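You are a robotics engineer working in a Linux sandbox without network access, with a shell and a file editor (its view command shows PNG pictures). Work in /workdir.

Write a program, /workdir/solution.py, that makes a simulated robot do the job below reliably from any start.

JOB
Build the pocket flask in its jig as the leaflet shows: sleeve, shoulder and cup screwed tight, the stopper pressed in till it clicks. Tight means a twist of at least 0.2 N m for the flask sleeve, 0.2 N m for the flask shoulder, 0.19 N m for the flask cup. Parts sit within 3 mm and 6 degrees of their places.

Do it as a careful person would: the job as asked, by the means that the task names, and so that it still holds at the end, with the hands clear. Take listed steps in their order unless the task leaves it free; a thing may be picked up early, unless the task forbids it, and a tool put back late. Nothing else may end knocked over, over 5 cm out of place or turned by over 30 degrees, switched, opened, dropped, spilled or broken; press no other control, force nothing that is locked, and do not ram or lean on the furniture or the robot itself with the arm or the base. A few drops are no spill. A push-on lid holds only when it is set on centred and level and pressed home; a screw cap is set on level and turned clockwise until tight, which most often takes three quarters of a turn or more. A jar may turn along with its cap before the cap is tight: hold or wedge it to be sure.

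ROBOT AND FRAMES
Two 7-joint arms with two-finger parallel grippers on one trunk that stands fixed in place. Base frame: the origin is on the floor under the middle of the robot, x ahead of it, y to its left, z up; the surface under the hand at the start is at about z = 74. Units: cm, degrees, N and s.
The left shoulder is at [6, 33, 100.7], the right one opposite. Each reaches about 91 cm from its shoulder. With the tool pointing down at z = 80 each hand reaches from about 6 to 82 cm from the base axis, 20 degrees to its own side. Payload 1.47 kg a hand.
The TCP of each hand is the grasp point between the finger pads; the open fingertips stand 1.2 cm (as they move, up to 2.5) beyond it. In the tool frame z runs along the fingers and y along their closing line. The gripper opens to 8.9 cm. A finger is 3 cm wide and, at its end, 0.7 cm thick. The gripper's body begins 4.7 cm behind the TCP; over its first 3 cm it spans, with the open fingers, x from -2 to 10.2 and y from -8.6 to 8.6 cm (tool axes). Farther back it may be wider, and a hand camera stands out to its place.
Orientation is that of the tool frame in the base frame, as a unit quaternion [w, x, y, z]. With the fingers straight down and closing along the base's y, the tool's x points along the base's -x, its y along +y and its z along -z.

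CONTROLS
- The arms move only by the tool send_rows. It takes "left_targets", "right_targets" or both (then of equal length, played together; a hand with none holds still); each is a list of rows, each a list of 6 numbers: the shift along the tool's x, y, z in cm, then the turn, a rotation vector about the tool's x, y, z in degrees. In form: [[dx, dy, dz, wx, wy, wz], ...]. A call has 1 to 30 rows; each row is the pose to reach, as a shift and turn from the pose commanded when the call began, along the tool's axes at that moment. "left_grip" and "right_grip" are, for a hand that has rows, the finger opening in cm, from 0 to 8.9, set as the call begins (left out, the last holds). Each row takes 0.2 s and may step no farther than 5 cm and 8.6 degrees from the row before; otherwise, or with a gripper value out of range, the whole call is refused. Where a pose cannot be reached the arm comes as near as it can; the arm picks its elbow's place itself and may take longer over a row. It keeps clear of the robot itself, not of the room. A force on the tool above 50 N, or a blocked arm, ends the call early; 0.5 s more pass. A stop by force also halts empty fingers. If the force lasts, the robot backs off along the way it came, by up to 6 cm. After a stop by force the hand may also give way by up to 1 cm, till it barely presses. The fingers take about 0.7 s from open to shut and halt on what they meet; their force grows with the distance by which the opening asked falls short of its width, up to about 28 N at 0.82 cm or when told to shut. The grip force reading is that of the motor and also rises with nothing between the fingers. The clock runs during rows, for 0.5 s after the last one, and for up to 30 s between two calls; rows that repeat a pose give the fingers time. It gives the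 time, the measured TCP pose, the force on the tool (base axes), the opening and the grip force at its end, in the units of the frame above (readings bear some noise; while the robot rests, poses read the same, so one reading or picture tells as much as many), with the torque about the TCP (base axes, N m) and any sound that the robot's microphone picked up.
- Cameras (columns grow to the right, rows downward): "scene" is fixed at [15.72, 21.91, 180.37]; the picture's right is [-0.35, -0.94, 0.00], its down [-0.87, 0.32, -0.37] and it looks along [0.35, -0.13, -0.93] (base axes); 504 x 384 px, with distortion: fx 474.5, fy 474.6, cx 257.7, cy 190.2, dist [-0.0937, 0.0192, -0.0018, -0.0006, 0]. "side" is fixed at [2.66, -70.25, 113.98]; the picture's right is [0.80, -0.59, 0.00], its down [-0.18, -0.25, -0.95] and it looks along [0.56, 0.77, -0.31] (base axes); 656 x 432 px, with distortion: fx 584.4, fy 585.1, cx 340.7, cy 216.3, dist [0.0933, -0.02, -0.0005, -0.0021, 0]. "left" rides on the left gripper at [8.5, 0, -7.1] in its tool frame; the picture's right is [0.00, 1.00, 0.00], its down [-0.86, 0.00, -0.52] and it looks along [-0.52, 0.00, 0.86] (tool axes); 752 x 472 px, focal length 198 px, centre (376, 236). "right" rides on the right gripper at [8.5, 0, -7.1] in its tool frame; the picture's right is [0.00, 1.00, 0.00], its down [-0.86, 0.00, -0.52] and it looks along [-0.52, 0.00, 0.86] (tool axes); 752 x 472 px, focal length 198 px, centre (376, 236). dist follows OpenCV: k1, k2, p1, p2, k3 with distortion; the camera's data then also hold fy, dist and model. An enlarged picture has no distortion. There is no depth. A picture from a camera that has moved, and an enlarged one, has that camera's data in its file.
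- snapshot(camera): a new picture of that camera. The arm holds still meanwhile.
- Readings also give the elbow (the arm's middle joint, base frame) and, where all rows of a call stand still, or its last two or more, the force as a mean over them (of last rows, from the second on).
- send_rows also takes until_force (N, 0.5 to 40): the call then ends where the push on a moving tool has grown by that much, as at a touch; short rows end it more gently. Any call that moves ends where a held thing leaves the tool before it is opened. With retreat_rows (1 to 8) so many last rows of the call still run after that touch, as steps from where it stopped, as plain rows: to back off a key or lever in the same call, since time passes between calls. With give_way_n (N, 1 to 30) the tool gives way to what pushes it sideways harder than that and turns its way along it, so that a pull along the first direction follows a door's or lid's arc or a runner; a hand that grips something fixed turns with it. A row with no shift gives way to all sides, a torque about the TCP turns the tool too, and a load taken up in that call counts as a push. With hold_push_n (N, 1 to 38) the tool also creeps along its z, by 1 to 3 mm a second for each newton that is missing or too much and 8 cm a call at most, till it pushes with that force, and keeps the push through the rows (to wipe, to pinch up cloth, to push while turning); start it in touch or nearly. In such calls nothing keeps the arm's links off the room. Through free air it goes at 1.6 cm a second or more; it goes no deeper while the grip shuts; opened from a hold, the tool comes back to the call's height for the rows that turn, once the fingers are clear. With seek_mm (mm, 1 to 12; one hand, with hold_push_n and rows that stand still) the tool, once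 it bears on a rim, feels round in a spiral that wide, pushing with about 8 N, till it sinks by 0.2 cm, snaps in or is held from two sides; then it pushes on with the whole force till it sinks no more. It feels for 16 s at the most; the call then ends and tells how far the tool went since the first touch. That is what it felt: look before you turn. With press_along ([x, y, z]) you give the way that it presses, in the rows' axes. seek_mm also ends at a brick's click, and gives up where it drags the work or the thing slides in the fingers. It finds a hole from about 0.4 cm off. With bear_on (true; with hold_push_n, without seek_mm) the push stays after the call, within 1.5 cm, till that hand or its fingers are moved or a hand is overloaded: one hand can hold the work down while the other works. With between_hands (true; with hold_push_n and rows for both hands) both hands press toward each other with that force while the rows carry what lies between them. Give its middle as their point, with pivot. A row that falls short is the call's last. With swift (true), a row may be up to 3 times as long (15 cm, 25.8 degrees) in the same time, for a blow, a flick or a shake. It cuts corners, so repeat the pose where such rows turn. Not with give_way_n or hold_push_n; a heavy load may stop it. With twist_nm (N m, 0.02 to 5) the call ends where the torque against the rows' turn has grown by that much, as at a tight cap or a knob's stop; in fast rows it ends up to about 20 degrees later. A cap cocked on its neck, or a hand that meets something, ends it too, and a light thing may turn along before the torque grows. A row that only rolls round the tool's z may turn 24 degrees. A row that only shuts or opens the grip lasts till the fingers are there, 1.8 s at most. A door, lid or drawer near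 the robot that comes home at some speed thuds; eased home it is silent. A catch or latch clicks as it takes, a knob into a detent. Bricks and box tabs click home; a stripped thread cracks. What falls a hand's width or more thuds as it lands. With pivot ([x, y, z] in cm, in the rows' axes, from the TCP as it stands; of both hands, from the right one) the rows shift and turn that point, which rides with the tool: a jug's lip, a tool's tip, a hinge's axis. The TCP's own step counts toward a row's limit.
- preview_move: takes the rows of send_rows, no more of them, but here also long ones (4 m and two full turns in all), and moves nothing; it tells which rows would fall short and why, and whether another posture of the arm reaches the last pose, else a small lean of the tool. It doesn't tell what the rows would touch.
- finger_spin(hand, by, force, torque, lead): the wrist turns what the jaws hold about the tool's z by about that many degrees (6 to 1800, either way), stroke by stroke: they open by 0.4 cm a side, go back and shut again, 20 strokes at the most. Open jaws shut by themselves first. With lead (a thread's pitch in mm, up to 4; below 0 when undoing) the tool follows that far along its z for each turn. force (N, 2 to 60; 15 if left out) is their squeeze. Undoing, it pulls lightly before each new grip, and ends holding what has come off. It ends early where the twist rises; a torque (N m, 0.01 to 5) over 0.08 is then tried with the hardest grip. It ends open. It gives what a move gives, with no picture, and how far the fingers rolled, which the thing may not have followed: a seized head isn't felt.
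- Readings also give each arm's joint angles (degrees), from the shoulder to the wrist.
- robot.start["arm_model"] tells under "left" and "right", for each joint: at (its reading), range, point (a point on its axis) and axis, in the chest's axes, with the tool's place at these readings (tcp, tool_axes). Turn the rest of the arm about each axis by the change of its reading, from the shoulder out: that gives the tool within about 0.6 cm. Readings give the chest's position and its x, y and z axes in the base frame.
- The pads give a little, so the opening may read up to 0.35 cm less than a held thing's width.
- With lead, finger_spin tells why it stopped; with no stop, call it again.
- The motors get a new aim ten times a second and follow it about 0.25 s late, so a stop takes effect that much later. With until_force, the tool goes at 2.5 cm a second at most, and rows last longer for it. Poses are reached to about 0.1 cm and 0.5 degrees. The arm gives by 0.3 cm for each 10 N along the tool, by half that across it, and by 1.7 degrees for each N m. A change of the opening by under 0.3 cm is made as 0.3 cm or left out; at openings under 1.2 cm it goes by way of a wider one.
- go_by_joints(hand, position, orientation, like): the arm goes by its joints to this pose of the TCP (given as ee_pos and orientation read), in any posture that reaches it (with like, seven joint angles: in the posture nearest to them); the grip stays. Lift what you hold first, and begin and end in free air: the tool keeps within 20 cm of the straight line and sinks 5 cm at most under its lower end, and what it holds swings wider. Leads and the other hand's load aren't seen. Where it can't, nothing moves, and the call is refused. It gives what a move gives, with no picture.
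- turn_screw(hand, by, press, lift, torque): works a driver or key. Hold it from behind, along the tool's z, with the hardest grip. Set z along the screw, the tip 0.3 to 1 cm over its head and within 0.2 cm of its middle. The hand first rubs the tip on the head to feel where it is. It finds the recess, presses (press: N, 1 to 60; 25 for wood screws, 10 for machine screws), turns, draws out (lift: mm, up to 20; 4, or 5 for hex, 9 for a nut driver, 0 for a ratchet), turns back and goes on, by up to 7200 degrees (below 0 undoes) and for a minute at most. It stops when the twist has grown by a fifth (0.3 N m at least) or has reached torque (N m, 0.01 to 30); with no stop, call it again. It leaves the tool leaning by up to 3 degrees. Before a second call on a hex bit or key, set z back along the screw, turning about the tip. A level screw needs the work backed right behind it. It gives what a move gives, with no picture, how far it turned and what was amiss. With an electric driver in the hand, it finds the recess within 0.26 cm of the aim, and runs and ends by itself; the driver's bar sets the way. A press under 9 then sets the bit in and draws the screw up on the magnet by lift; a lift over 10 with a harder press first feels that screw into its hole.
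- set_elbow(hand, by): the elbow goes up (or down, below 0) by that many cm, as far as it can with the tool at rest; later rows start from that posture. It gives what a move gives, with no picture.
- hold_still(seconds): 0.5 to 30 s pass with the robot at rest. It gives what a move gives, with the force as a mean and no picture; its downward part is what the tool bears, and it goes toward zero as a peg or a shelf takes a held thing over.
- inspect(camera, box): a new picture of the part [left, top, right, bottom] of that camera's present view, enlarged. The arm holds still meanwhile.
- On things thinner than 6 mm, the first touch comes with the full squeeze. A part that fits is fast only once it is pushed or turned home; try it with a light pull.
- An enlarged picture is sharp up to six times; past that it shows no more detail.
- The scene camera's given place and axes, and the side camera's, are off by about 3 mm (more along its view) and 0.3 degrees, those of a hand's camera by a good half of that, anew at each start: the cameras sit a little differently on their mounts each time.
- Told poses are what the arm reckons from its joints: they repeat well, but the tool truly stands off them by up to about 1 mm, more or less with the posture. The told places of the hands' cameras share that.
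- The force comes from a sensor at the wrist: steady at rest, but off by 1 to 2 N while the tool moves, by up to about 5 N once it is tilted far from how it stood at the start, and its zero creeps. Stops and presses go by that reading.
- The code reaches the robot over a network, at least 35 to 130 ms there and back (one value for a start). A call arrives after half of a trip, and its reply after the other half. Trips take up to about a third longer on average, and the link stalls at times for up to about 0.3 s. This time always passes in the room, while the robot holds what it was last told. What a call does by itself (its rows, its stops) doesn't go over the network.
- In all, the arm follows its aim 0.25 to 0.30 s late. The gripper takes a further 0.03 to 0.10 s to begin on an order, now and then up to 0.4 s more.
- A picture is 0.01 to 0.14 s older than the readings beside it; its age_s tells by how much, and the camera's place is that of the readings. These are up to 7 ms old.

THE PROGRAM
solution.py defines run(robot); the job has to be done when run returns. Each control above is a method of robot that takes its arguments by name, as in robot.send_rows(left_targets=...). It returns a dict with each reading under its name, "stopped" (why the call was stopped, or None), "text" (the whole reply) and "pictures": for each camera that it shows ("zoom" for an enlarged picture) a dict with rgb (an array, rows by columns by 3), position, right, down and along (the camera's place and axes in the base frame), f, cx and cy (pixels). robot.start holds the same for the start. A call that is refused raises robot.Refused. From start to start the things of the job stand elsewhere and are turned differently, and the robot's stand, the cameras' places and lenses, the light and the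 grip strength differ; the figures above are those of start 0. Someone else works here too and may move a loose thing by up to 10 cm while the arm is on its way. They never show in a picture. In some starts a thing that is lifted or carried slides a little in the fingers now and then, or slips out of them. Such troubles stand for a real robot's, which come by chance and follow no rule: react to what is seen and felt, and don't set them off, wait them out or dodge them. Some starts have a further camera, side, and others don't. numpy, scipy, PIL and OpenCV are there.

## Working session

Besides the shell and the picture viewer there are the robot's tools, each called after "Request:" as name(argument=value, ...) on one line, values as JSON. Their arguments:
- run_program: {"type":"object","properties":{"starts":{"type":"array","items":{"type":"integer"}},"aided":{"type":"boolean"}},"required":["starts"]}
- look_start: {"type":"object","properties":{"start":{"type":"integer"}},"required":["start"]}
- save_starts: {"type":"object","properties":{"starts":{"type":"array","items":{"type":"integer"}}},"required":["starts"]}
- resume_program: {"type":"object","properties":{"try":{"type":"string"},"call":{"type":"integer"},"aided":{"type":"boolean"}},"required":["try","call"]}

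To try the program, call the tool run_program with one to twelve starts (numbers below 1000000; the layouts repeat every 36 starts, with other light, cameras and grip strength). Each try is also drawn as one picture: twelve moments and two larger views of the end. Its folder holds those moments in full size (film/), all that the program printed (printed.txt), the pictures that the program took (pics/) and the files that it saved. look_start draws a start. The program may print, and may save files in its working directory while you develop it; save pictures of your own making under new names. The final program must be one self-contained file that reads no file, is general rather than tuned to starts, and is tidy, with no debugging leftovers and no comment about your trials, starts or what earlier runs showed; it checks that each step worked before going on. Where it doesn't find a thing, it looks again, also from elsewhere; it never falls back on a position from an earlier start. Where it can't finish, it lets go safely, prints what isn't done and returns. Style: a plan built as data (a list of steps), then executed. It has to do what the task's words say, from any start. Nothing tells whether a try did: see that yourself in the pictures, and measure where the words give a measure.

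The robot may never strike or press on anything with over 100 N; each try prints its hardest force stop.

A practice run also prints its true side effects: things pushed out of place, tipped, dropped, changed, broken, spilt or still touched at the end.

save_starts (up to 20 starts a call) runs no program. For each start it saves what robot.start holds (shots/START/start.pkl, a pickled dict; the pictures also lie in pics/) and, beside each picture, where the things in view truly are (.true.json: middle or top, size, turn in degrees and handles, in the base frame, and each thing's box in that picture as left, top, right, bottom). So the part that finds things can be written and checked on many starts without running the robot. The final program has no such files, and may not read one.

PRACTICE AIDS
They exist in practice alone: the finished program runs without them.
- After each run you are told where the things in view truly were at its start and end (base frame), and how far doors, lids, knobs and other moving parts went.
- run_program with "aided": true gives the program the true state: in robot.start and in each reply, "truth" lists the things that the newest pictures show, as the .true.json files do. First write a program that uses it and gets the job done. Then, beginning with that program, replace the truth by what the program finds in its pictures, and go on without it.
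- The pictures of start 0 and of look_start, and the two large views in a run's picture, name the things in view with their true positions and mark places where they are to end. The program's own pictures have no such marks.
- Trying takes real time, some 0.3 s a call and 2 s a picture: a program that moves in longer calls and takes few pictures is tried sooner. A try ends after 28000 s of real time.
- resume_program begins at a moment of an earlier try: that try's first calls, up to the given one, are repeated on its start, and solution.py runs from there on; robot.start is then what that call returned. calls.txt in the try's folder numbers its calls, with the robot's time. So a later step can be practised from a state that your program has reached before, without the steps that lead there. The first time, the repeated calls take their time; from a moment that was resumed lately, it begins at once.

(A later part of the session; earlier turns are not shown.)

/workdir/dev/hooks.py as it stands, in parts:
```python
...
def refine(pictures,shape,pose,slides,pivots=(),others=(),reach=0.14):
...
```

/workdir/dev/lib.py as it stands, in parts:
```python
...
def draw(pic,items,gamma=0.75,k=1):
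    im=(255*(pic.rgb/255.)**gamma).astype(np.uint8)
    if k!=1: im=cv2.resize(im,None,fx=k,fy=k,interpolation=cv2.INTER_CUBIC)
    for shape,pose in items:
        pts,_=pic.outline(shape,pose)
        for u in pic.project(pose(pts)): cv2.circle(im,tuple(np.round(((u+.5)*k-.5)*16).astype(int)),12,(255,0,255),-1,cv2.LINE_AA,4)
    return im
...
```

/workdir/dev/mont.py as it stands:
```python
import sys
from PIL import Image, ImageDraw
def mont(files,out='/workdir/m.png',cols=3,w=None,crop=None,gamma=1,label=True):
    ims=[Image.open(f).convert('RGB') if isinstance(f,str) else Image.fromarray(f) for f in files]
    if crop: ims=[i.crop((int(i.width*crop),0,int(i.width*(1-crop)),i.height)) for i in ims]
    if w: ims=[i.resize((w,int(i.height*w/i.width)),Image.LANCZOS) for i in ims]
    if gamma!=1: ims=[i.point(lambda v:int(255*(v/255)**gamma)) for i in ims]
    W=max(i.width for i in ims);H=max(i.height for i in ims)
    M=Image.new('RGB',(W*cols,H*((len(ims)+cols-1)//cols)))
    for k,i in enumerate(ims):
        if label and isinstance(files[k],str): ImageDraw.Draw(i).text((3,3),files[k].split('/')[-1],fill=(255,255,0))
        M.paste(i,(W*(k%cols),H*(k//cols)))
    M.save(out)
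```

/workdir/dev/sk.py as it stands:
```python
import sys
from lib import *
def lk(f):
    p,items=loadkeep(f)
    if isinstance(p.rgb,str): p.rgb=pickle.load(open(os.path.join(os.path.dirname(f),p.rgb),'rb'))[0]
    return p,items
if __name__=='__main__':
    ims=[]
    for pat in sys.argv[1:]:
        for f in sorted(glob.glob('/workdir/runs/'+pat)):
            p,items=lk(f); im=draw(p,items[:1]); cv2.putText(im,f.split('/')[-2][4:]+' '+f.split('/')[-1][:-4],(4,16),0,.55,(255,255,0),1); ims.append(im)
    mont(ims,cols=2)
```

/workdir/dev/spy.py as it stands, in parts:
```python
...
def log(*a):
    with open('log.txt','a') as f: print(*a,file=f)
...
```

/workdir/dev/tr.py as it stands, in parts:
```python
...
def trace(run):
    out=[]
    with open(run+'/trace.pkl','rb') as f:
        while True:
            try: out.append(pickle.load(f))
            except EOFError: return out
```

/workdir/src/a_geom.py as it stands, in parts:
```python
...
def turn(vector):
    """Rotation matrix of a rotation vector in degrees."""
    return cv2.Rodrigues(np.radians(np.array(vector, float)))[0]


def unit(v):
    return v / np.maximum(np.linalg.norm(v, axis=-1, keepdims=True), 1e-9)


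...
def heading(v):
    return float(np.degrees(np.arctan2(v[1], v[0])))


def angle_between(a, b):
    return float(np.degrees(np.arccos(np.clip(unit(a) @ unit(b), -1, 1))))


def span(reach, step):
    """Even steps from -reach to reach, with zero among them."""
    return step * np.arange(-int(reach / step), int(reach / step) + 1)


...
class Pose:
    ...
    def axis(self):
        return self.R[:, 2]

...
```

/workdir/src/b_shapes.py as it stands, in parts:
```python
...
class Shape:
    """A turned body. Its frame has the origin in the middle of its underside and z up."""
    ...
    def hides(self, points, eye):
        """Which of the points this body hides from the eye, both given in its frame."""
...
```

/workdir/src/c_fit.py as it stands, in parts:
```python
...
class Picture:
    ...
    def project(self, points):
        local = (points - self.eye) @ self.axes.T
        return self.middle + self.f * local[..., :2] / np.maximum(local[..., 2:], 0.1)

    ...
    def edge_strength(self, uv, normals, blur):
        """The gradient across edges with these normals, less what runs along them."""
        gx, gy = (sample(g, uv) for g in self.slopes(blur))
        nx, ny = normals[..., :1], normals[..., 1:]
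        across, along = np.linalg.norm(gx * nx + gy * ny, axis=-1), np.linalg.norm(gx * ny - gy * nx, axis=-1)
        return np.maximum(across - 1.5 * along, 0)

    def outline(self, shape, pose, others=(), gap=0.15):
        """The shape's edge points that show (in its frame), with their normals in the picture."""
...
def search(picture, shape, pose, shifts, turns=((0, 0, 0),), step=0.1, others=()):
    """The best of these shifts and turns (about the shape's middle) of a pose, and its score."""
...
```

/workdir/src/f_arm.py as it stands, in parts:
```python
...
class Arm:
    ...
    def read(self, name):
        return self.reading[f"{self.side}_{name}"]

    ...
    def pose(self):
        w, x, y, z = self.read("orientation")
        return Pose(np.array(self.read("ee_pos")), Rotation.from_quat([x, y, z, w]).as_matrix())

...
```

View /workdir/m.png

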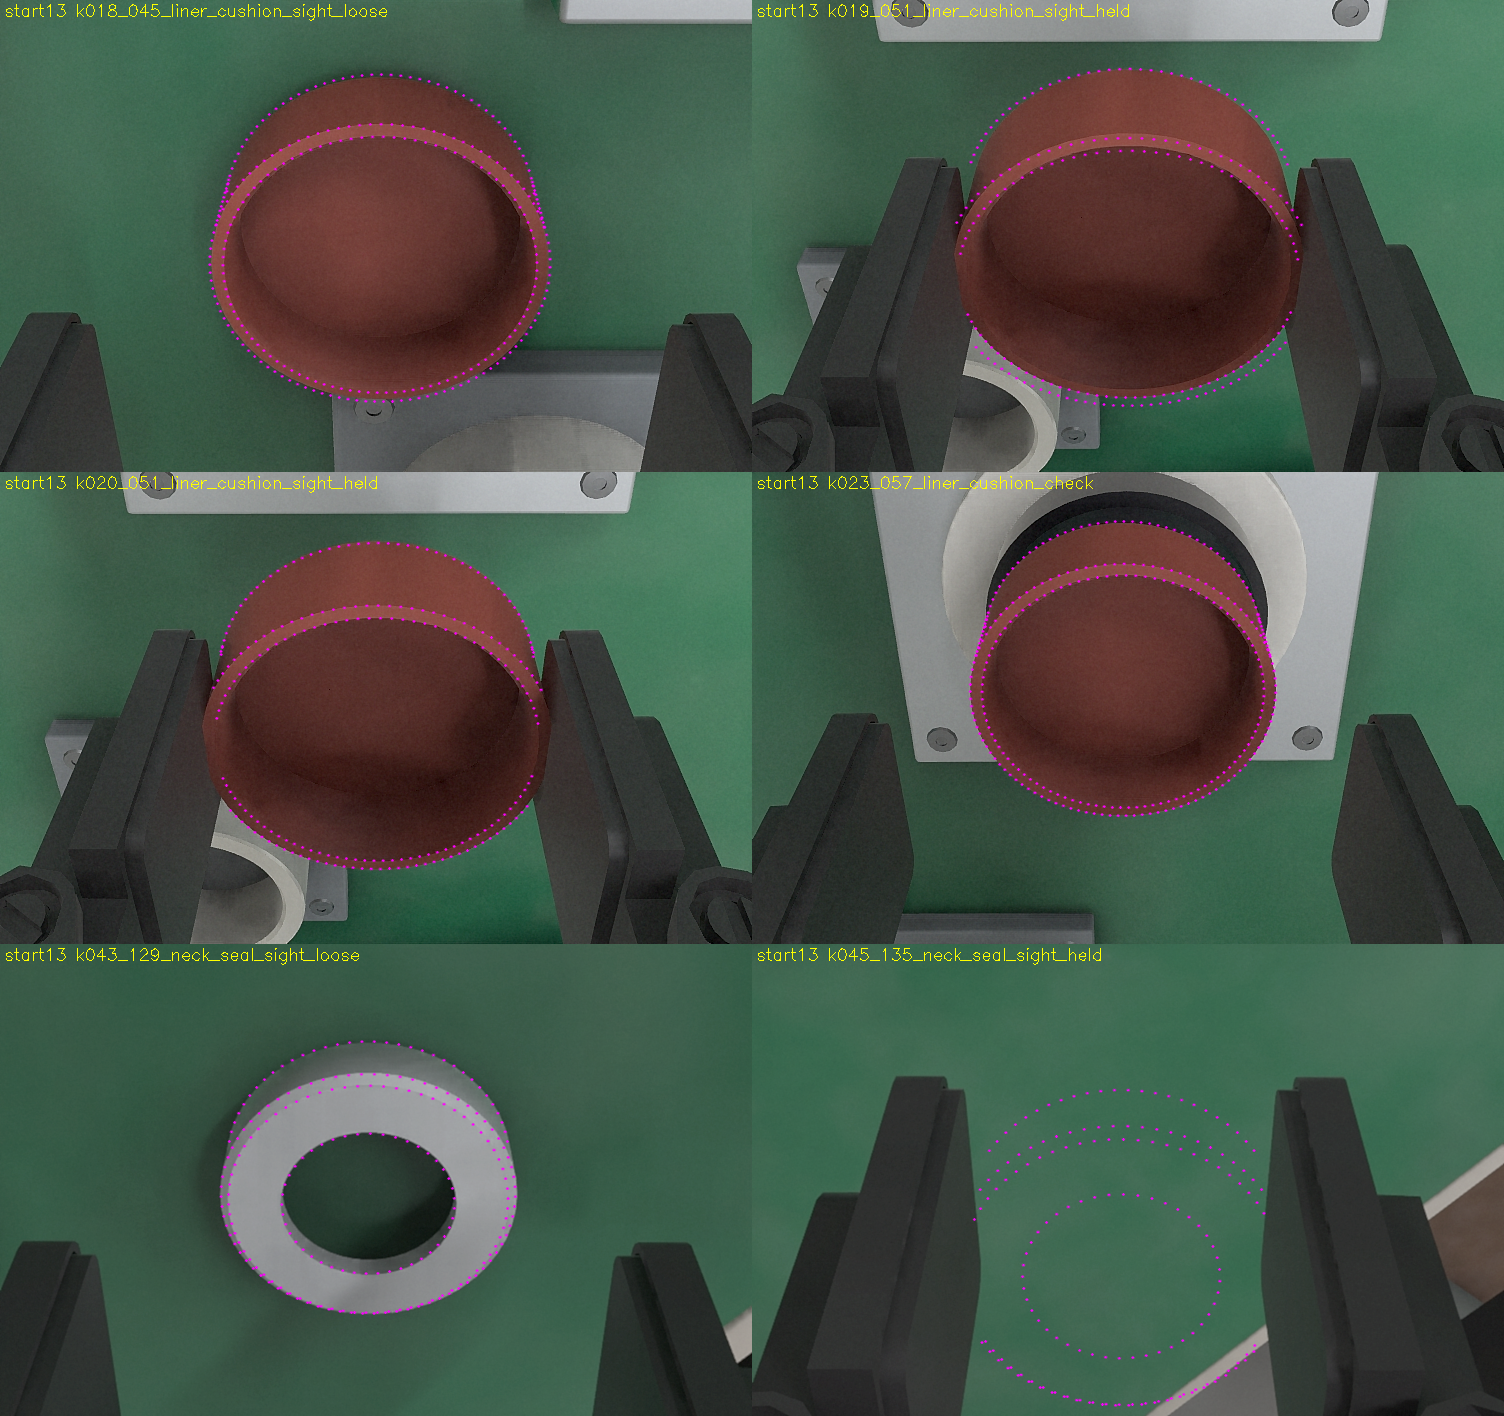

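```bash
cd /workdir/dev; cat tr.py; cat > tr2.py <<'EOF'
import sys,pickle,numpy as np
np.set_printoptions(precision=2,suppress=True,linewidth=220)
def load(run):
    f=open(f'/workdir/runs/{run}/trace.pkl','rb'); out=[]
    while True:
        try: out.append(pickle.load(f))
        except EOFError: return out
if __name__=='__main__':
  T=load(sys.argv[1])
  for n,name,k,d in T[int(sys.argv[2]):int(sys.argv[3])+1]:
    side=k.get('hand') or ('left' if 'left_targets' in k else 'right' if 'right_targets' in k else None)
    if not side or side+'_ee_pos' not in d: print(n,name); continue
    o={a:b for a,b in k.items() if 'targets' not in a and a not in('hand','position','orientation','like','press_along')}
    print(n,name[:9],side[0],'%.0fs'%d['time_s'],len(k.get(side+'_targets',[])),o,np.array(d[side+'_ee_pos']),'F',np.array(d[side+'_force']),'T',np.array(d[side+'_torque']),'w',d[side+'_gripper_width'],'g',d[side+'_grip_force'],(d['stopped'] or '')[:60],d.get('heard') or '')
EOF
python3 tr2.py 013_start13 45 58; python3 tr2.py 013_start13 129 135; echo; python3 tr2.py 013_start3 49 61;python3 tr2.py 013_start3 127 133
```

```text
import pickle
def trace(run):
    out=[]
    with open(run+'/trace.pkl','rb') as f:
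        while True:
            try: out.append(pickle.load(f))
            except EOFError: return out
45 inspect
46 send_rows l 94s 3 {} [59.56 13.2  79.23] F [ 0.  -0.2  0.1] T [0.04 0.   0.  ] w 6.96 g 0.0  
47 send_rows l 96s 7 {'until_force': 4} [59.57 13.22 77.31] F [-0.2  0.   0.2] T [ 0.   -0.02  0.01] w 6.96 g 0.0  
48 send_rows l 98s 4 {'left_grip': 4.92} [59.57 13.19 77.39] F [-0.8 -0.1  1.9] T [ 0.01  0.03 -0.01] w 4.92 g 1.6  
49 send_rows l 99s 4 {} [59.53 13.14 80.28] F [ 0.1  0.  -0.1] T [ 0.01  0.02 -0.01] w 4.92 g 1.2  
50 send_rows l 101s 6 {} [51.52  9.61 83.42] F [ 0.1  0.1 -0.1] T [-0.01  0.02  0.  ] w 4.92 g 1.5  
51 inspect
52 inspect
53 send_rows l 104s 7 {} [51.42  3.89 82.79] F [ 0.2 -0.1  0.2] T [0.02 0.02 0.  ] w 4.92 g 0.8  
54 send_rows l 106s 10 {'until_force': 3.0} [51.55  3.76 81.52] F [ 0.2  0.1 -0.1] T [0.   0.02 0.  ] w 4.96 g 1.7 stopped in row 9 (left hand): the force on the tool changed  
55 send_rows l 108s 4 {'left_grip': 6.42} [51.56  3.76 81.53] F [0.2 0.1 0.2] T [-0.01  0.02  0.  ] w 6.43 g 0.0  
56 send_rows l 110s 5 {} [51.6   3.79 84.74] F [ 0.2 -0.1  0.1] T [ 0.01  0.04 -0.01] w 6.43 g 0.1  
57 inspect
58 inspect
129 inspect
130 send_rows r 337s 3 {} [ 33.98 -11.76  77.92] F [ 0.4  0.6 -0.1] T [-0.1   0.07  0.  ] w 5.24 g 0.1  
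131 send_rows r 339s 5 {'until_force': 4} [ 34.   -11.89  76.8 ] F [ 0.4  0.6 -0.2] T [-0.09  0.06  0.  ] w 5.24 g 0.0  
132 send_rows r 340s 4 {'right_grip': 3.3600000000000003} [ 34.   -11.88  76.81] F [0.2 0.6 0. ] T [-0.11  0.02  0.01] w 3.4 g 0.9  
133 send_rows r 342s 4 {} [ 34.01 -11.94  79.81] F [ 0.1  0.6 -0.1] T [-0.1   0.02 -0.01] w 3.32 g 0.1  
134 send_rows r 346s 15 {} [47.98  8.17 95.78] F [ 0.2  0.6 -0.4] T [-0.1   0.04 -0.01] w 3.32 g 0.0  
135 inspect

49 inspect
50 send_rows l 115s 3 {} [38.14 37.24 79.26] F [-0.4  0.1 -0.3] T [ 0.   -0.07  0.02] w 6.94 g 0.0  
51 send_rows l 117s 7 {'until_force': 4} [38.   37.23 77.26] F [-0.2  0.1 -0.2] T [-0.01 -0.04  0.02] w 6.94 g 0.1  
52 send_rows l 118s 4 {'left_grip': 4.92} [38.01 37.23 77.3 ] F [0.1 0.5 0.9] T [-0.02 -0.01  0.01] w 4.96 g 1.2  
53 send_rows l 120s 4 {} [38.05 37.24 80.27] F [-0.2  0.6 -0.6] T [-0.09 -0.04  0.01] w 4.96 g 1.1  
54 send_rows l 123s 15 {} [47.86  3.18 83.41] F [-0.3  0.3 -0.3] T [-0.03 -0.05  0.02] w 4.96 g 1.3  
55 inspect
56 inspect
57 send_rows l 126s 7 {} [51.68 -1.23 82.74] F [-0.3  0.2 -0.4] T [-0.02 -0.06  0.01] w 4.96 g 1.3  
58 send_rows l 128s 10 {'until_force': 3.0} [51.67 -1.21 81.58] F [-0.3  0.1 -0.2] T [ 0.   -0.05  0.01] w 4.96 g 1.4 stopped in row 9 (left hand): the force on the tool changed  
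59 send_rows l 130s 4 {'left_grip': 6.42} [51.69 -1.22 81.62] F [-0.3  0.   0. ] T [ 0.01 -0.06  0.01] w 6.43 g 0.0  
60 send_rows l 132s 5 {} [51.68 -1.18 84.75] F [-0.2  0.1 -0.3] T [ 0.   -0.05  0.01] w 6.43 g 0.2  
61 inspect
127 inspect
128 send_rows r 312s 3 {} [ 36.82 -18.21  77.85] F [-0.1  0.4 -0.2] T [-0.07 -0.01  0.02] w 5.24 g 0.1  
129 send_rows r 314s 5 {'until_force': 4} [ 36.78 -18.31  76.8 ] F [-0.2  0.6 -0.4] T [-0.1  -0.02  0.01] w 5.24 g 0.0  
130 send_rows r 316s 4 {'right_grip': 3.3600000000000003} [ 36.78 -18.3   76.82] F [0.3 0.6 0.5] T [-0.1   0.04  0.01] w 3.37 g 0.7  
131 send_rows r 317s 4 {} [ 36.83 -18.3   79.81] F [ 0.   0.6 -0.5] T [-0.11  0.01  0.02] w 3.33 g 0.0  
132 send_rows r 321s 15 {} [47.89  3.3  95.79] F [-0.1  0.6 -0.4] T [-0.09  0.    0.02] w 3.33 g 0.0  
133 inspect
```

```bash
cd /workdir/dev; grep -A1 -B6 'put True \[ 0.034' ../runs/013_start13/log.txt | cut -c1-170; python3 - <<'EOF'
from tr2 import *
from lib import *
T=load('013_start13')
for n,name,k,d in T[44:57]:
    if 'left_orientation' in d:
        w,x,y,z=d['left_orientation']; R=Rotation.from_quat([x,y,z,w]).as_matrix(); print(n,d['left_ee_pos'],R[:,2],d['left_joint angles'], np.array(k.get('left_targets',[[0]])[-1]))
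EOF
```

```text
 [42 84s] TRUTH after foot spring [51.5, 4.0, 77.6] 76.0 tilt 0 [76.8, 78.4]
 [42 84s] way liner cushion left [ 0.631  0.    90.    90.   ]
    fit k018_045_liner_cushion_sight_loose moved [-0.031  0.014  0.   ] tilt 0.0 yaw 78.0 match 0.64
    fit k019_051_liner_cushion_sight_held moved [ 0.005 -0.008  0.   ] tilt 0.0 yaw 77.9 match 0.52
    fit k020_051_liner_cushion_sight_held moved [ 0.002 -0.11   0.046] tilt 1.6 yaw 77.9 match 0.89
    fit k021_052_flask_foot_sight_mark moved [-0.027  0.024  0.   ] tilt 0.0 yaw 120.0 match 0.92
 [54 106s] put True [ 0.034 -0.055  3.75 ] [ 0.2  0.1 -0.1]
    fit k022_057_liner_cushion_check moved [-0.004  0.02  -0.162] tilt 0.0 yaw 77.8 match 0.55
44 [59.53, 13.23, 80.76] [ 0.     0.003 -1.   ] [48.1, 34.8, -32.1, 102.4, 23.3, 49.5, -84.7] [ 23.892 -13.605  22.294   0.      0.081   0.   ]
46 [59.56, 13.2, 79.23] [ 0.001  0.001 -1.   ] [48.5, 36.7, -32.3, 102.6, 25.3, 48.0, -85.9] [-0.006  0.014  1.515  0.     0.041  0.   ]
47 [59.57, 13.22, 77.31] [ 0.001  0.001 -1.   ] [47.5, 38.6, -30.9, 102.7, 26.3, 46.0, -86.5] [-0.014 -0.008  1.947  0.     0.     0.   ]
48 [59.57, 13.19, 77.39] [ 0.     0.003 -1.   ] [47.4, 38.6, -30.9, 102.6, 26.3, 46.1, -86.5] [0. 0. 0. 0. 0. 0.]
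49 [59.53, 13.14, 80.28] [ 0.001  0.001 -1.   ] [48.3, 35.4, -32.2, 102.5, 23.9, 49.0, -85.0] [-0.004 -0.001 -3.    -0.027 -0.     0.   ]
50 [51.52, 9.61, 83.42] [ 0.  0. -1.] [61.3, 21.9, -36.2, 116.9, 17.6, 46.5, -75.2] [ 3.632  8.059 -3.093 -0.02   0.071 -0.   ]
53 [51.42, 3.89, 82.79] [-0.004 -0.024 -1.   ] [61.4, 26.4, -31.8, 110.8, 20.3, 47.6, -71.7] [ 5.735  0.03   0.622  0.     1.357 -0.   ]
54 [51.55, 3.76, 81.52] [-0.004 -0.024 -1.   ] [62.1, 28.4, -32.6, 110.7, 22.5, 46.5, -73.1] [ 0.017 -0.071  1.421  0.     0.     0.   ]
55 [51.56, 3.76, 81.53] [-0.004 -0.024 -1.   ] [62.1, 28.4, -32.6, 110.7, 22.5, 46.5, -73.1] [0. 0. 0. 0. 0. 0.]
56 [51.6, 3.79, 84.74] [-0.004 -0.024 -1.   ] [62.8, 24.9, -33.8, 109.7, 19.5, 50.3, -71.1] [ 0.076  0.013 -3.177  0.241  0.     0.006]
```

```bash
cd /workdir/dev; ls ../runs/012_start3 | head -80 | tr '\n' ' '; python3 - <<'EOF'
from tr2 import *
for run in('012_start3','012_start13'):
  for n,name,k,d in load(run):
    for s in('left','right'):
        if s+'_grip' in k and d[s+'_grip_force']>0.5: print(run,n,k[s+'_grip'],d[s+'_gripper_width'],d[s+'_grip_force'])
EOF
```

```text
beaker_0_201.pkl beaker_0_201.png beaker_1.pkl beaker_1.png beaker_2.png beaker_3.pkl beaker_3.png beaker_4.png calls.txt cup_0_218.pkl cup_0_218.png cup_1.pkl cup_1.png cup_2.png cup_3.pkl cup_3.png cup_4.png cushion_0_46.pkl cushion_0_46.png cushion_1.pkl cushion_1.png cushion_2.png cushion_3.pkl cushion_3.png cushion_4.png film film.png foot_0_13.pkl foot_0_13.png foot_1.pkl foot_1.png foot_2.png foot_3.pkl foot_3.png foot_4.png liner_0_61.pkl liner_0_61.png liner_1.pkl liner_1.png liner_2.png liner_3.pkl liner_3.png liner_4.png log.txt pics printed.txt relay97.pkl relay97.png ring_0_164.pkl ring_0_164.png ring_0_76.pkl ring_0_76.png ring_1.pkl ring_1.png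 ring_2.png ring_3.pkl ring_3.png ring_4.png seal_0_123.pkl seal_0_123.png seal_1.pkl seal_1.png seal_2.png seal_3.pkl seal_3.png seal_4.png shoulder_0_140.pkl shoulder_0_140.png shoulder_1.pkl shoulder_1.png shoulder_2.png shoulder_3.pkl shoulder_3.png shoulder_4.png sleeve_0_104.pkl sleeve_0_104.png sleeve_0_91.pkl sleeve_0_91.png sleeve_1.pkl sleeve_1.png 012_start3 16 4.859999999999999 5.81 22.6
012_start3 32 1.13 2.04 23.9
012_start3 49 4.3 4.49 4.7
012_start3 64 3.65 4.49 22.5
012_start3 79 4.3 5.24 22.0
012_start3 94 4.96 5.88 23.6
012_start3 107 4.96 5.88 24.3
012_start3 126 2.7600000000000002 2.86 1.4
012_start3 143 4.84 5.71 24.4
012_start3 167 4.859999999999999 5.81 24.4
012_start3 185 2.3000000000000003 3.2 21.8
012_start3 221 4.6499999999999995 5.58 25.1
012_start13 16 4.859999999999999 5.76 27.6
012_start13 32 1.13 2.04 23.9
012_start13 48 4.3 4.52 5.3
012_start13 65 3.65 4.52 27.4
012_start13 81 4.3 5.2 24.8
012_start13 96 4.96 5.92 25.4
012_start13 110 4.96 5.88 24.2
012_start13 129 2.7600000000000002 2.81 1.1
012_start13 144 4.84 5.8 23.3
012_start13 160 4.859999999999999 5.8 22.4
012_start13 175 2.3000000000000003 3.16 27.8
012_start13 191 3.6 4.52 22.8
012_start13 207 4.6499999999999995 5.48 26.9
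```

```bash
cd /workdir/dev; python3 - <<'EOF'
from mont import mont
r='/workdir/runs/012_start13/'
import glob
mont(glob.glob(r+'seal_0_*.png')+[r+f'seal_{k}.png' for k in (1,2,3,4)]+[r+'cushion_1.png'],cols=2,gamma=0.8)
EOF
```

```text
(no output)
```

View /workdir/m.png

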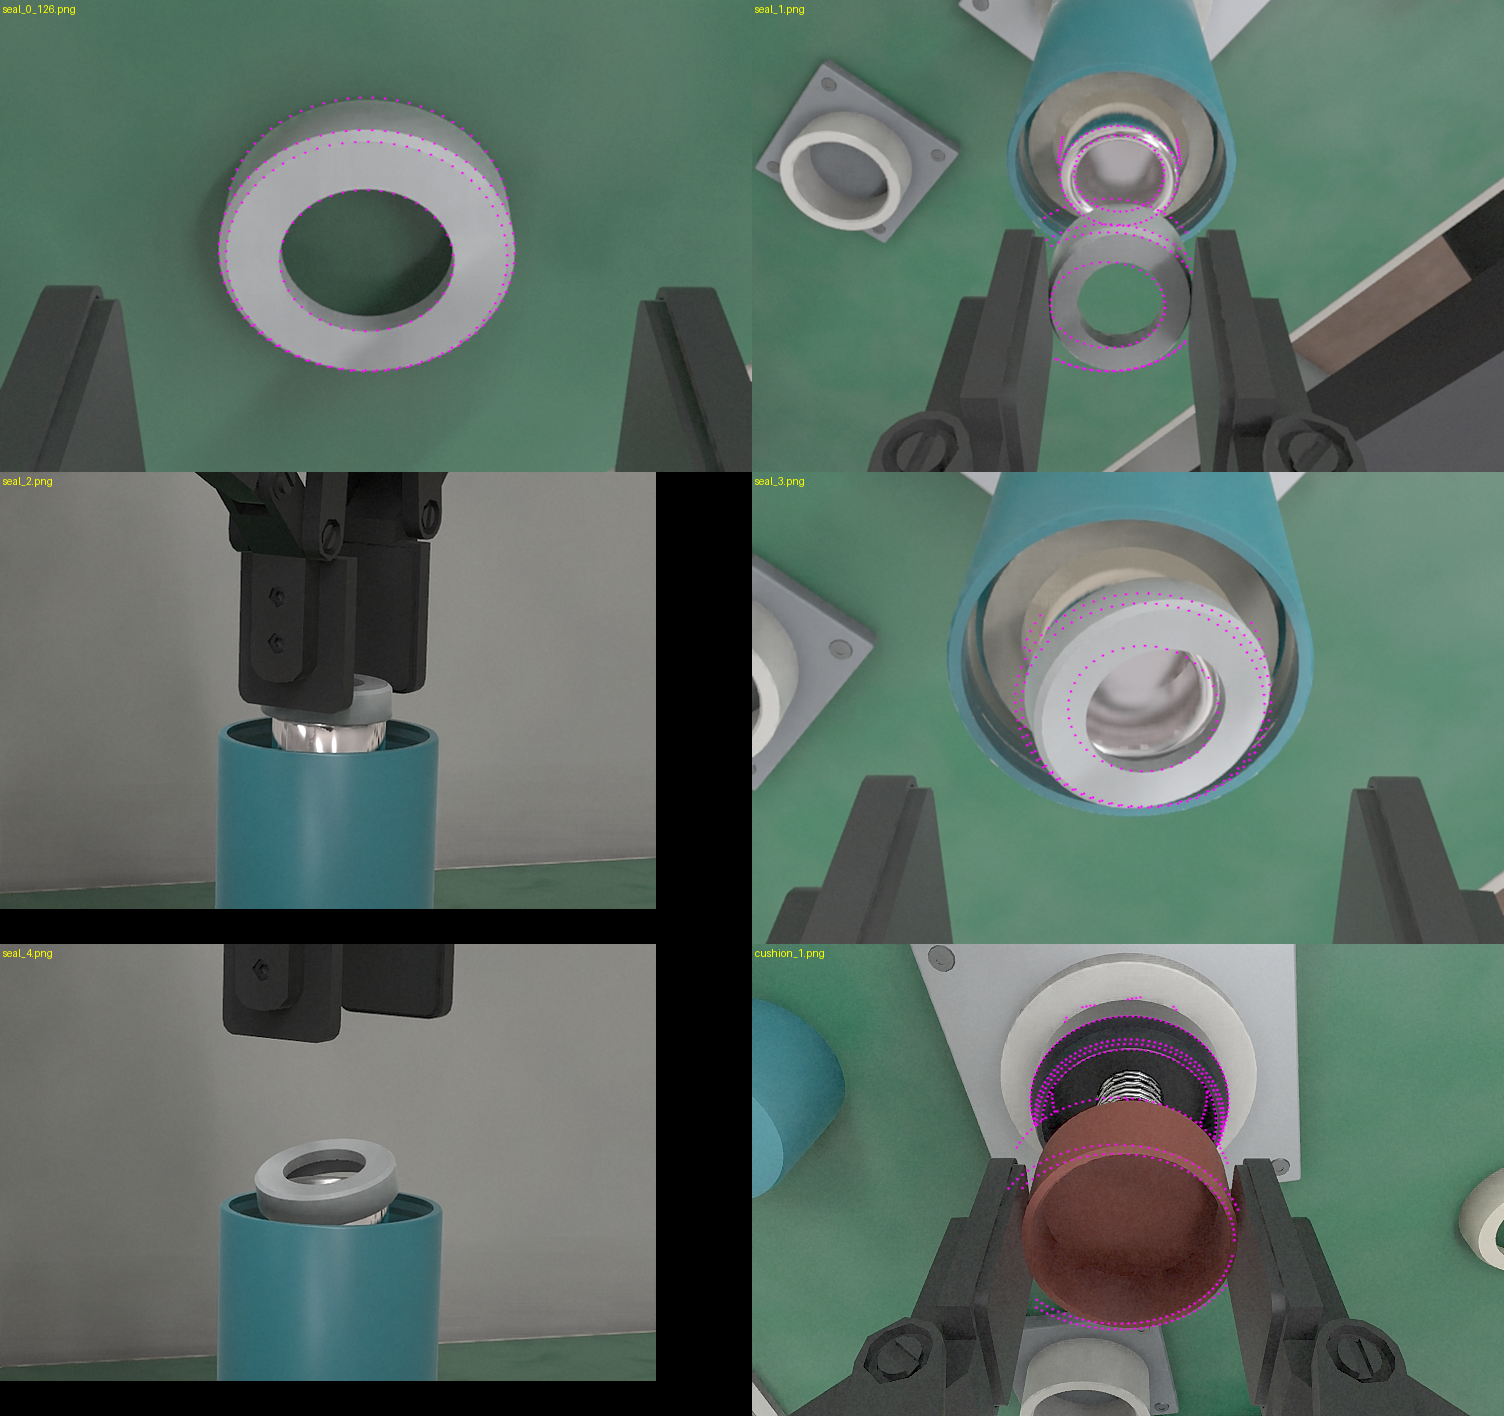

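```bash
cd /workdir/dev; cat > ov.py <<'EOF'
from sk import *
ims=[]
for f in sorted(glob.glob('/workdir/runs/013_*/k019*cushion*held.pkl')):
    p,items=lk(f); S,pose=items[0]
    across=p.tool.R[:,1]; ahead=np.cross(across,pose.axis)
    res=[]
    for a in np.arange(.92,1.01,.01):
      for b in np.arange(.98,1.08,.01):
        M=np.eye(3)+(a-1)*np.outer(across,across)+(b-1)*np.outer(ahead,ahead)
        q=Pose(pose.p,M@pose.R)
        ft=refine([p],S,q,[.2*ahead,.1*across],[3*across])
        res.append((ft.match,a,b,(ft.pose.p-pose.p)@ahead,angle_between(ft.pose.axis,pose.axis),ft.pose))
    res.sort(key=lambda r:-r[0]); print(f[-50:],p.opening/5.22)
    for r in res[:4]: print(np.array(r[:5]))
    ims.append(draw(p,[(S,res[0][5])]))
mont(ims[:2],cols=2)
EOF
python3 ov.py
```

```text
/013_start13/k019_051_liner_cushion_sight_held.pkl 0.942528735632184
[0.773 0.95  0.98  0.013 2.065]
[0.773 0.95  0.99  0.006 1.558]
[0.759 0.96  0.99  0.03  1.837]
[0.759 0.97  0.98  0.03  2.137]
/013_start23/k019_052_liner_cushion_sight_held.pkl 0.9501915708812261
[ 0.79   0.94   0.98  -0.131  0.098]
[ 0.774  0.93   0.98  -0.127  0.228]
[ 0.767  0.93   0.99  -0.143  0.345]
[0.761 0.95  1.    0.019 1.561]
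s/013_start3/k019_055_liner_cushion_sight_held.pkl 0.9501915708812261
[ 0.824  0.94   0.98  -0.134  0.112]
[ 0.816  0.94   0.99  -0.148  0.45 ]
[ 0.775  0.95   0.98  -0.137  0.048]
[ 0.703  0.93   0.99  -0.145  0.364]
```

```bash
cd /workdir/dev; cat > cal.py <<'EOF'
# calibrate rims of a shape on pictures whose true height is known
from sk import *
import re
def cases(S,runs):
    nm=S.name.replace(' ','_'); out=[]
    for run in runs:
      for d in sorted(glob.glob('/workdir/runs/'+run)):
        L=open(d+'/log.txt').read().split('\n')
        for i,l in enumerate(L):
            m=re.match(r'\s+fit (k\d+_\d+_%s_(sight_loose|check)) '%nm,l)
            if not m: continue
            p,items=lk(d+'/'+m[1]+'.pkl'); pose=items[0][1]
            if m[2]=='check':
                if not L[i+1].startswith(' ['): continue
                t=[x for x in L[i:i+4] if 'TRUTH after' in x]
                if not t: continue
                mm=re.search(r'tilt (\d+) \[([\d.]+), ([\d.]+)\]',t[0])
                if int(mm[1])>0: continue
                z=(float(mm[2])+float(mm[3])-S.height)/2
                ray=pose([0,0,S.height])-p.eye
                pose=Pose(pose.p+ray*(z-pose.p[2])/ray[2],turn(heading(pose.R[:,0])*Z))
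            if pose.axis[2]<.9: continue
            out.append([p,pose,items[1:],d[-12:]+m[1]])
    return out
def strength(p,pose,S,others,r,z,drs,dzs):
    T=Shape('t',S.section,[(r,z)]); pts,n=p.outline(T,pose,others,gap=.1)
    if len(pts)<10: return np.zeros((len(drs),len(dzs))),0
    rad=unit(pts*[1,1,0]); q=pts+drs[:,None,None,None]*rad+dzs[None,:,None,None]*Z
    s=p.edge_strength(p.project(pose(q.reshape(-1,len(pts),3))),n,1.0)
    return (s/(s+.05)).sum(1).reshape(len(drs),len(dzs)),len(pts)
if __name__=='__main__':
  for name in sys.argv[2:]:
    S=globals()[name]; C=cases(S,sys.argv[1].split(',')); rims=[list(r) for r in S.rims]
    print(name,len(C))
    for it in range(4):
        T=Shape('t',S.section,[tuple(r) for r in rims]); T.hides=lambda pts,eye: S.hides(pts+unit(eye-pts)*.08,eye)
        ms=[]
        for c in C:
            f=refine([c[0]],T,c[1],[X,Y],others=c[2],reach=.08); c[1]=f.pose; ms.append(f.match)
        sc=[]
        for k,(r,z) in enumerate(rims):
            drs=span(.06,.005); dzs=span(.12 if z!=S.height else 0,.01); tot=0; n=0
            for c in C:
                a,b=strength(c[0],c[1],T,c[2],r,z,drs,dzs); tot=tot+a; n+=b
            i,j=np.unravel_index(np.argmax(tot),tot.shape); rims[k]=[round(r+drs[i],3),round(z+dzs[j],3)]; sc.append(round(tot.max()/max(n,1),2))
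        if it in(0,3): print('  match',np.array(ms).round(2))
    for a,b,s in zip(S.rims,rims,sc): print('   ',a,'->',[float(v) for v in b],s)
EOF
python3 cal.py '013_*' FOOT SPRING CUSHION LINER SPACER SLEEVE SEAL
```

```text
FOOT 6
  match [0.89 0.87 0.87 0.79 0.92 0.85]
  match [0.95 0.92 0.92 0.89 0.93 0.92]
    (2.88, 2.2) -> [2.875, 2.21] 0.77
    (2.54, 3.2) -> [2.55, 3.2] 0.66
    (2.39, 3.2) -> [2.41, 3.2] 0.64
    (2.31, 1.7) -> [2.32, 1.63] 0.43
    (0.55, 2.7) -> [0.555, 2.71] 0.72
SPRING 6
  match [0.79 0.8  0.7  0.86 0.78 0.71]
  match [0.95 0.99 0.79 0.92 0.88 0.68]
    (0.82, 1.55) -> [0.87, 1.53] 0.71
    (0.95, 1.55) -> [0.95, 1.53] 0.68
    (0.95, 0.05) -> [0.945, 0.23] 0.8
CUSHION 6
  match [0.62 0.61 0.89 0.66 0.68 0.53]
  match [0.98 0.98 0.98 0.98 0.98 0.96]
    (2.61, 2.2) -> [2.585, 2.2] 0.75
    (2.41, 2.2) -> [2.39, 2.2] 0.6
    (2.61, 0.5) -> [2.59, 0.6] 0.76
LINER 6
  match [0.46 0.51 0.46 0.46 0.46 0.4 ]
  match [0.69 0.65 0.65 0.46 0.68 0.37]
    (1.42, 12.5) -> [1.405, 12.5] 0.62
    (1.09, 12.35) -> [1.12, 12.38] 0.58
    (2.28, 9.9) -> [2.26, 9.67] 0.35
    (2.28, 0.7) -> [2.27, 0.75] 0.46
SPACER 4
  match [0.75 0.7  0.63 0.68]
  match [0.92 0.93 0.79 0.92]
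    (2.47, 1.2) -> [2.445, 1.2] 0.7
    (1.81, 1.2) -> [1.8, 1.2] 0.79
    (2.6, 0.9) -> [2.645, 0.77] 0.44
    (2.6, 0) -> [2.62, 0.01] 0.78
SLEEVE 6
  match [0.4  0.43 0.3  0.43 0.35 0.41]
  match [0.83 0.88 0.83 0.8  0.81 0.78]
    (2.93, 13.4) -> [2.885, 13.4] 0.52
    (2.75, 13.4) -> [2.67, 13.4] 0.79
    (2.93, 0) -> [2.92, 0.16] 0.6
    (2.8, 0) -> [2.685, 0.08] 0.59
SEAL 2
  match [0.89 0.87]
  match [0.95 0.94]
    (1.83, 0.8) -> [1.85, 0.79] 0.83
    (1.73, 0.9) -> [1.75, 0.9] 0.5
    (1.07, 0.9) -> [1.08, 0.9] 0.86
    (1.83, 0) -> [1.855, 0.07] 0.77
```

```bash
cd /workdir/dev; cat > sk2.py <<'EOF'
from sk import *
ims=[]
for pat in sys.argv[1:]:
    for f in sorted(glob.glob('/workdir/runs/'+pat)):
        p,items=lk(f); a=draw(p,items[:1]); b=draw(p,[]); a[:,376:]=b[:,376:]; im=np.ascontiguousarray(a[:,126:626]); cv2.putText(im,f.split('/')[-2][9:]+' '+f.split('/')[-1][:-4],(4,16),0,.5,(255,255,0),1); ims.append(im)
mont(ims,cols=3)
EOF
ls ../runs/013_start23/*.pkl | xargs -n1 basename | grep -E 'liner_[sc]|sleeve' | grep -v cushion| tr '\n' ' '; python3 sk2.py '013_start23/k*sleeve_sight_loose*' '013_start23/k042*' '013_start23/k*glass_liner_sight_loose*' '013_start23/k*glass_liner_sight_mark*'  '013_start23/k029*'
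```

```text
k024_062_glass_liner_sight_loose.pkl k025_068_glass_liner_sight_held.pkl k026_068_glass_liner_sight_held.pkl k028_075_glass_liner_check.pkl k029_075_glass_liner_check.pkl k033_086_glass_liner_sight_mark.pkl k036_094_flask_sleeve_sight_loose.pkl k037_105_flask_sleeve_sight_loose.pkl k038_111_flask_sleeve_sight_held.pkl k039_111_flask_sleeve_sight_held.pkl k041_125_flask_sleeve_check.pkl k042_125_flask_sleeve_check.pkl 
```

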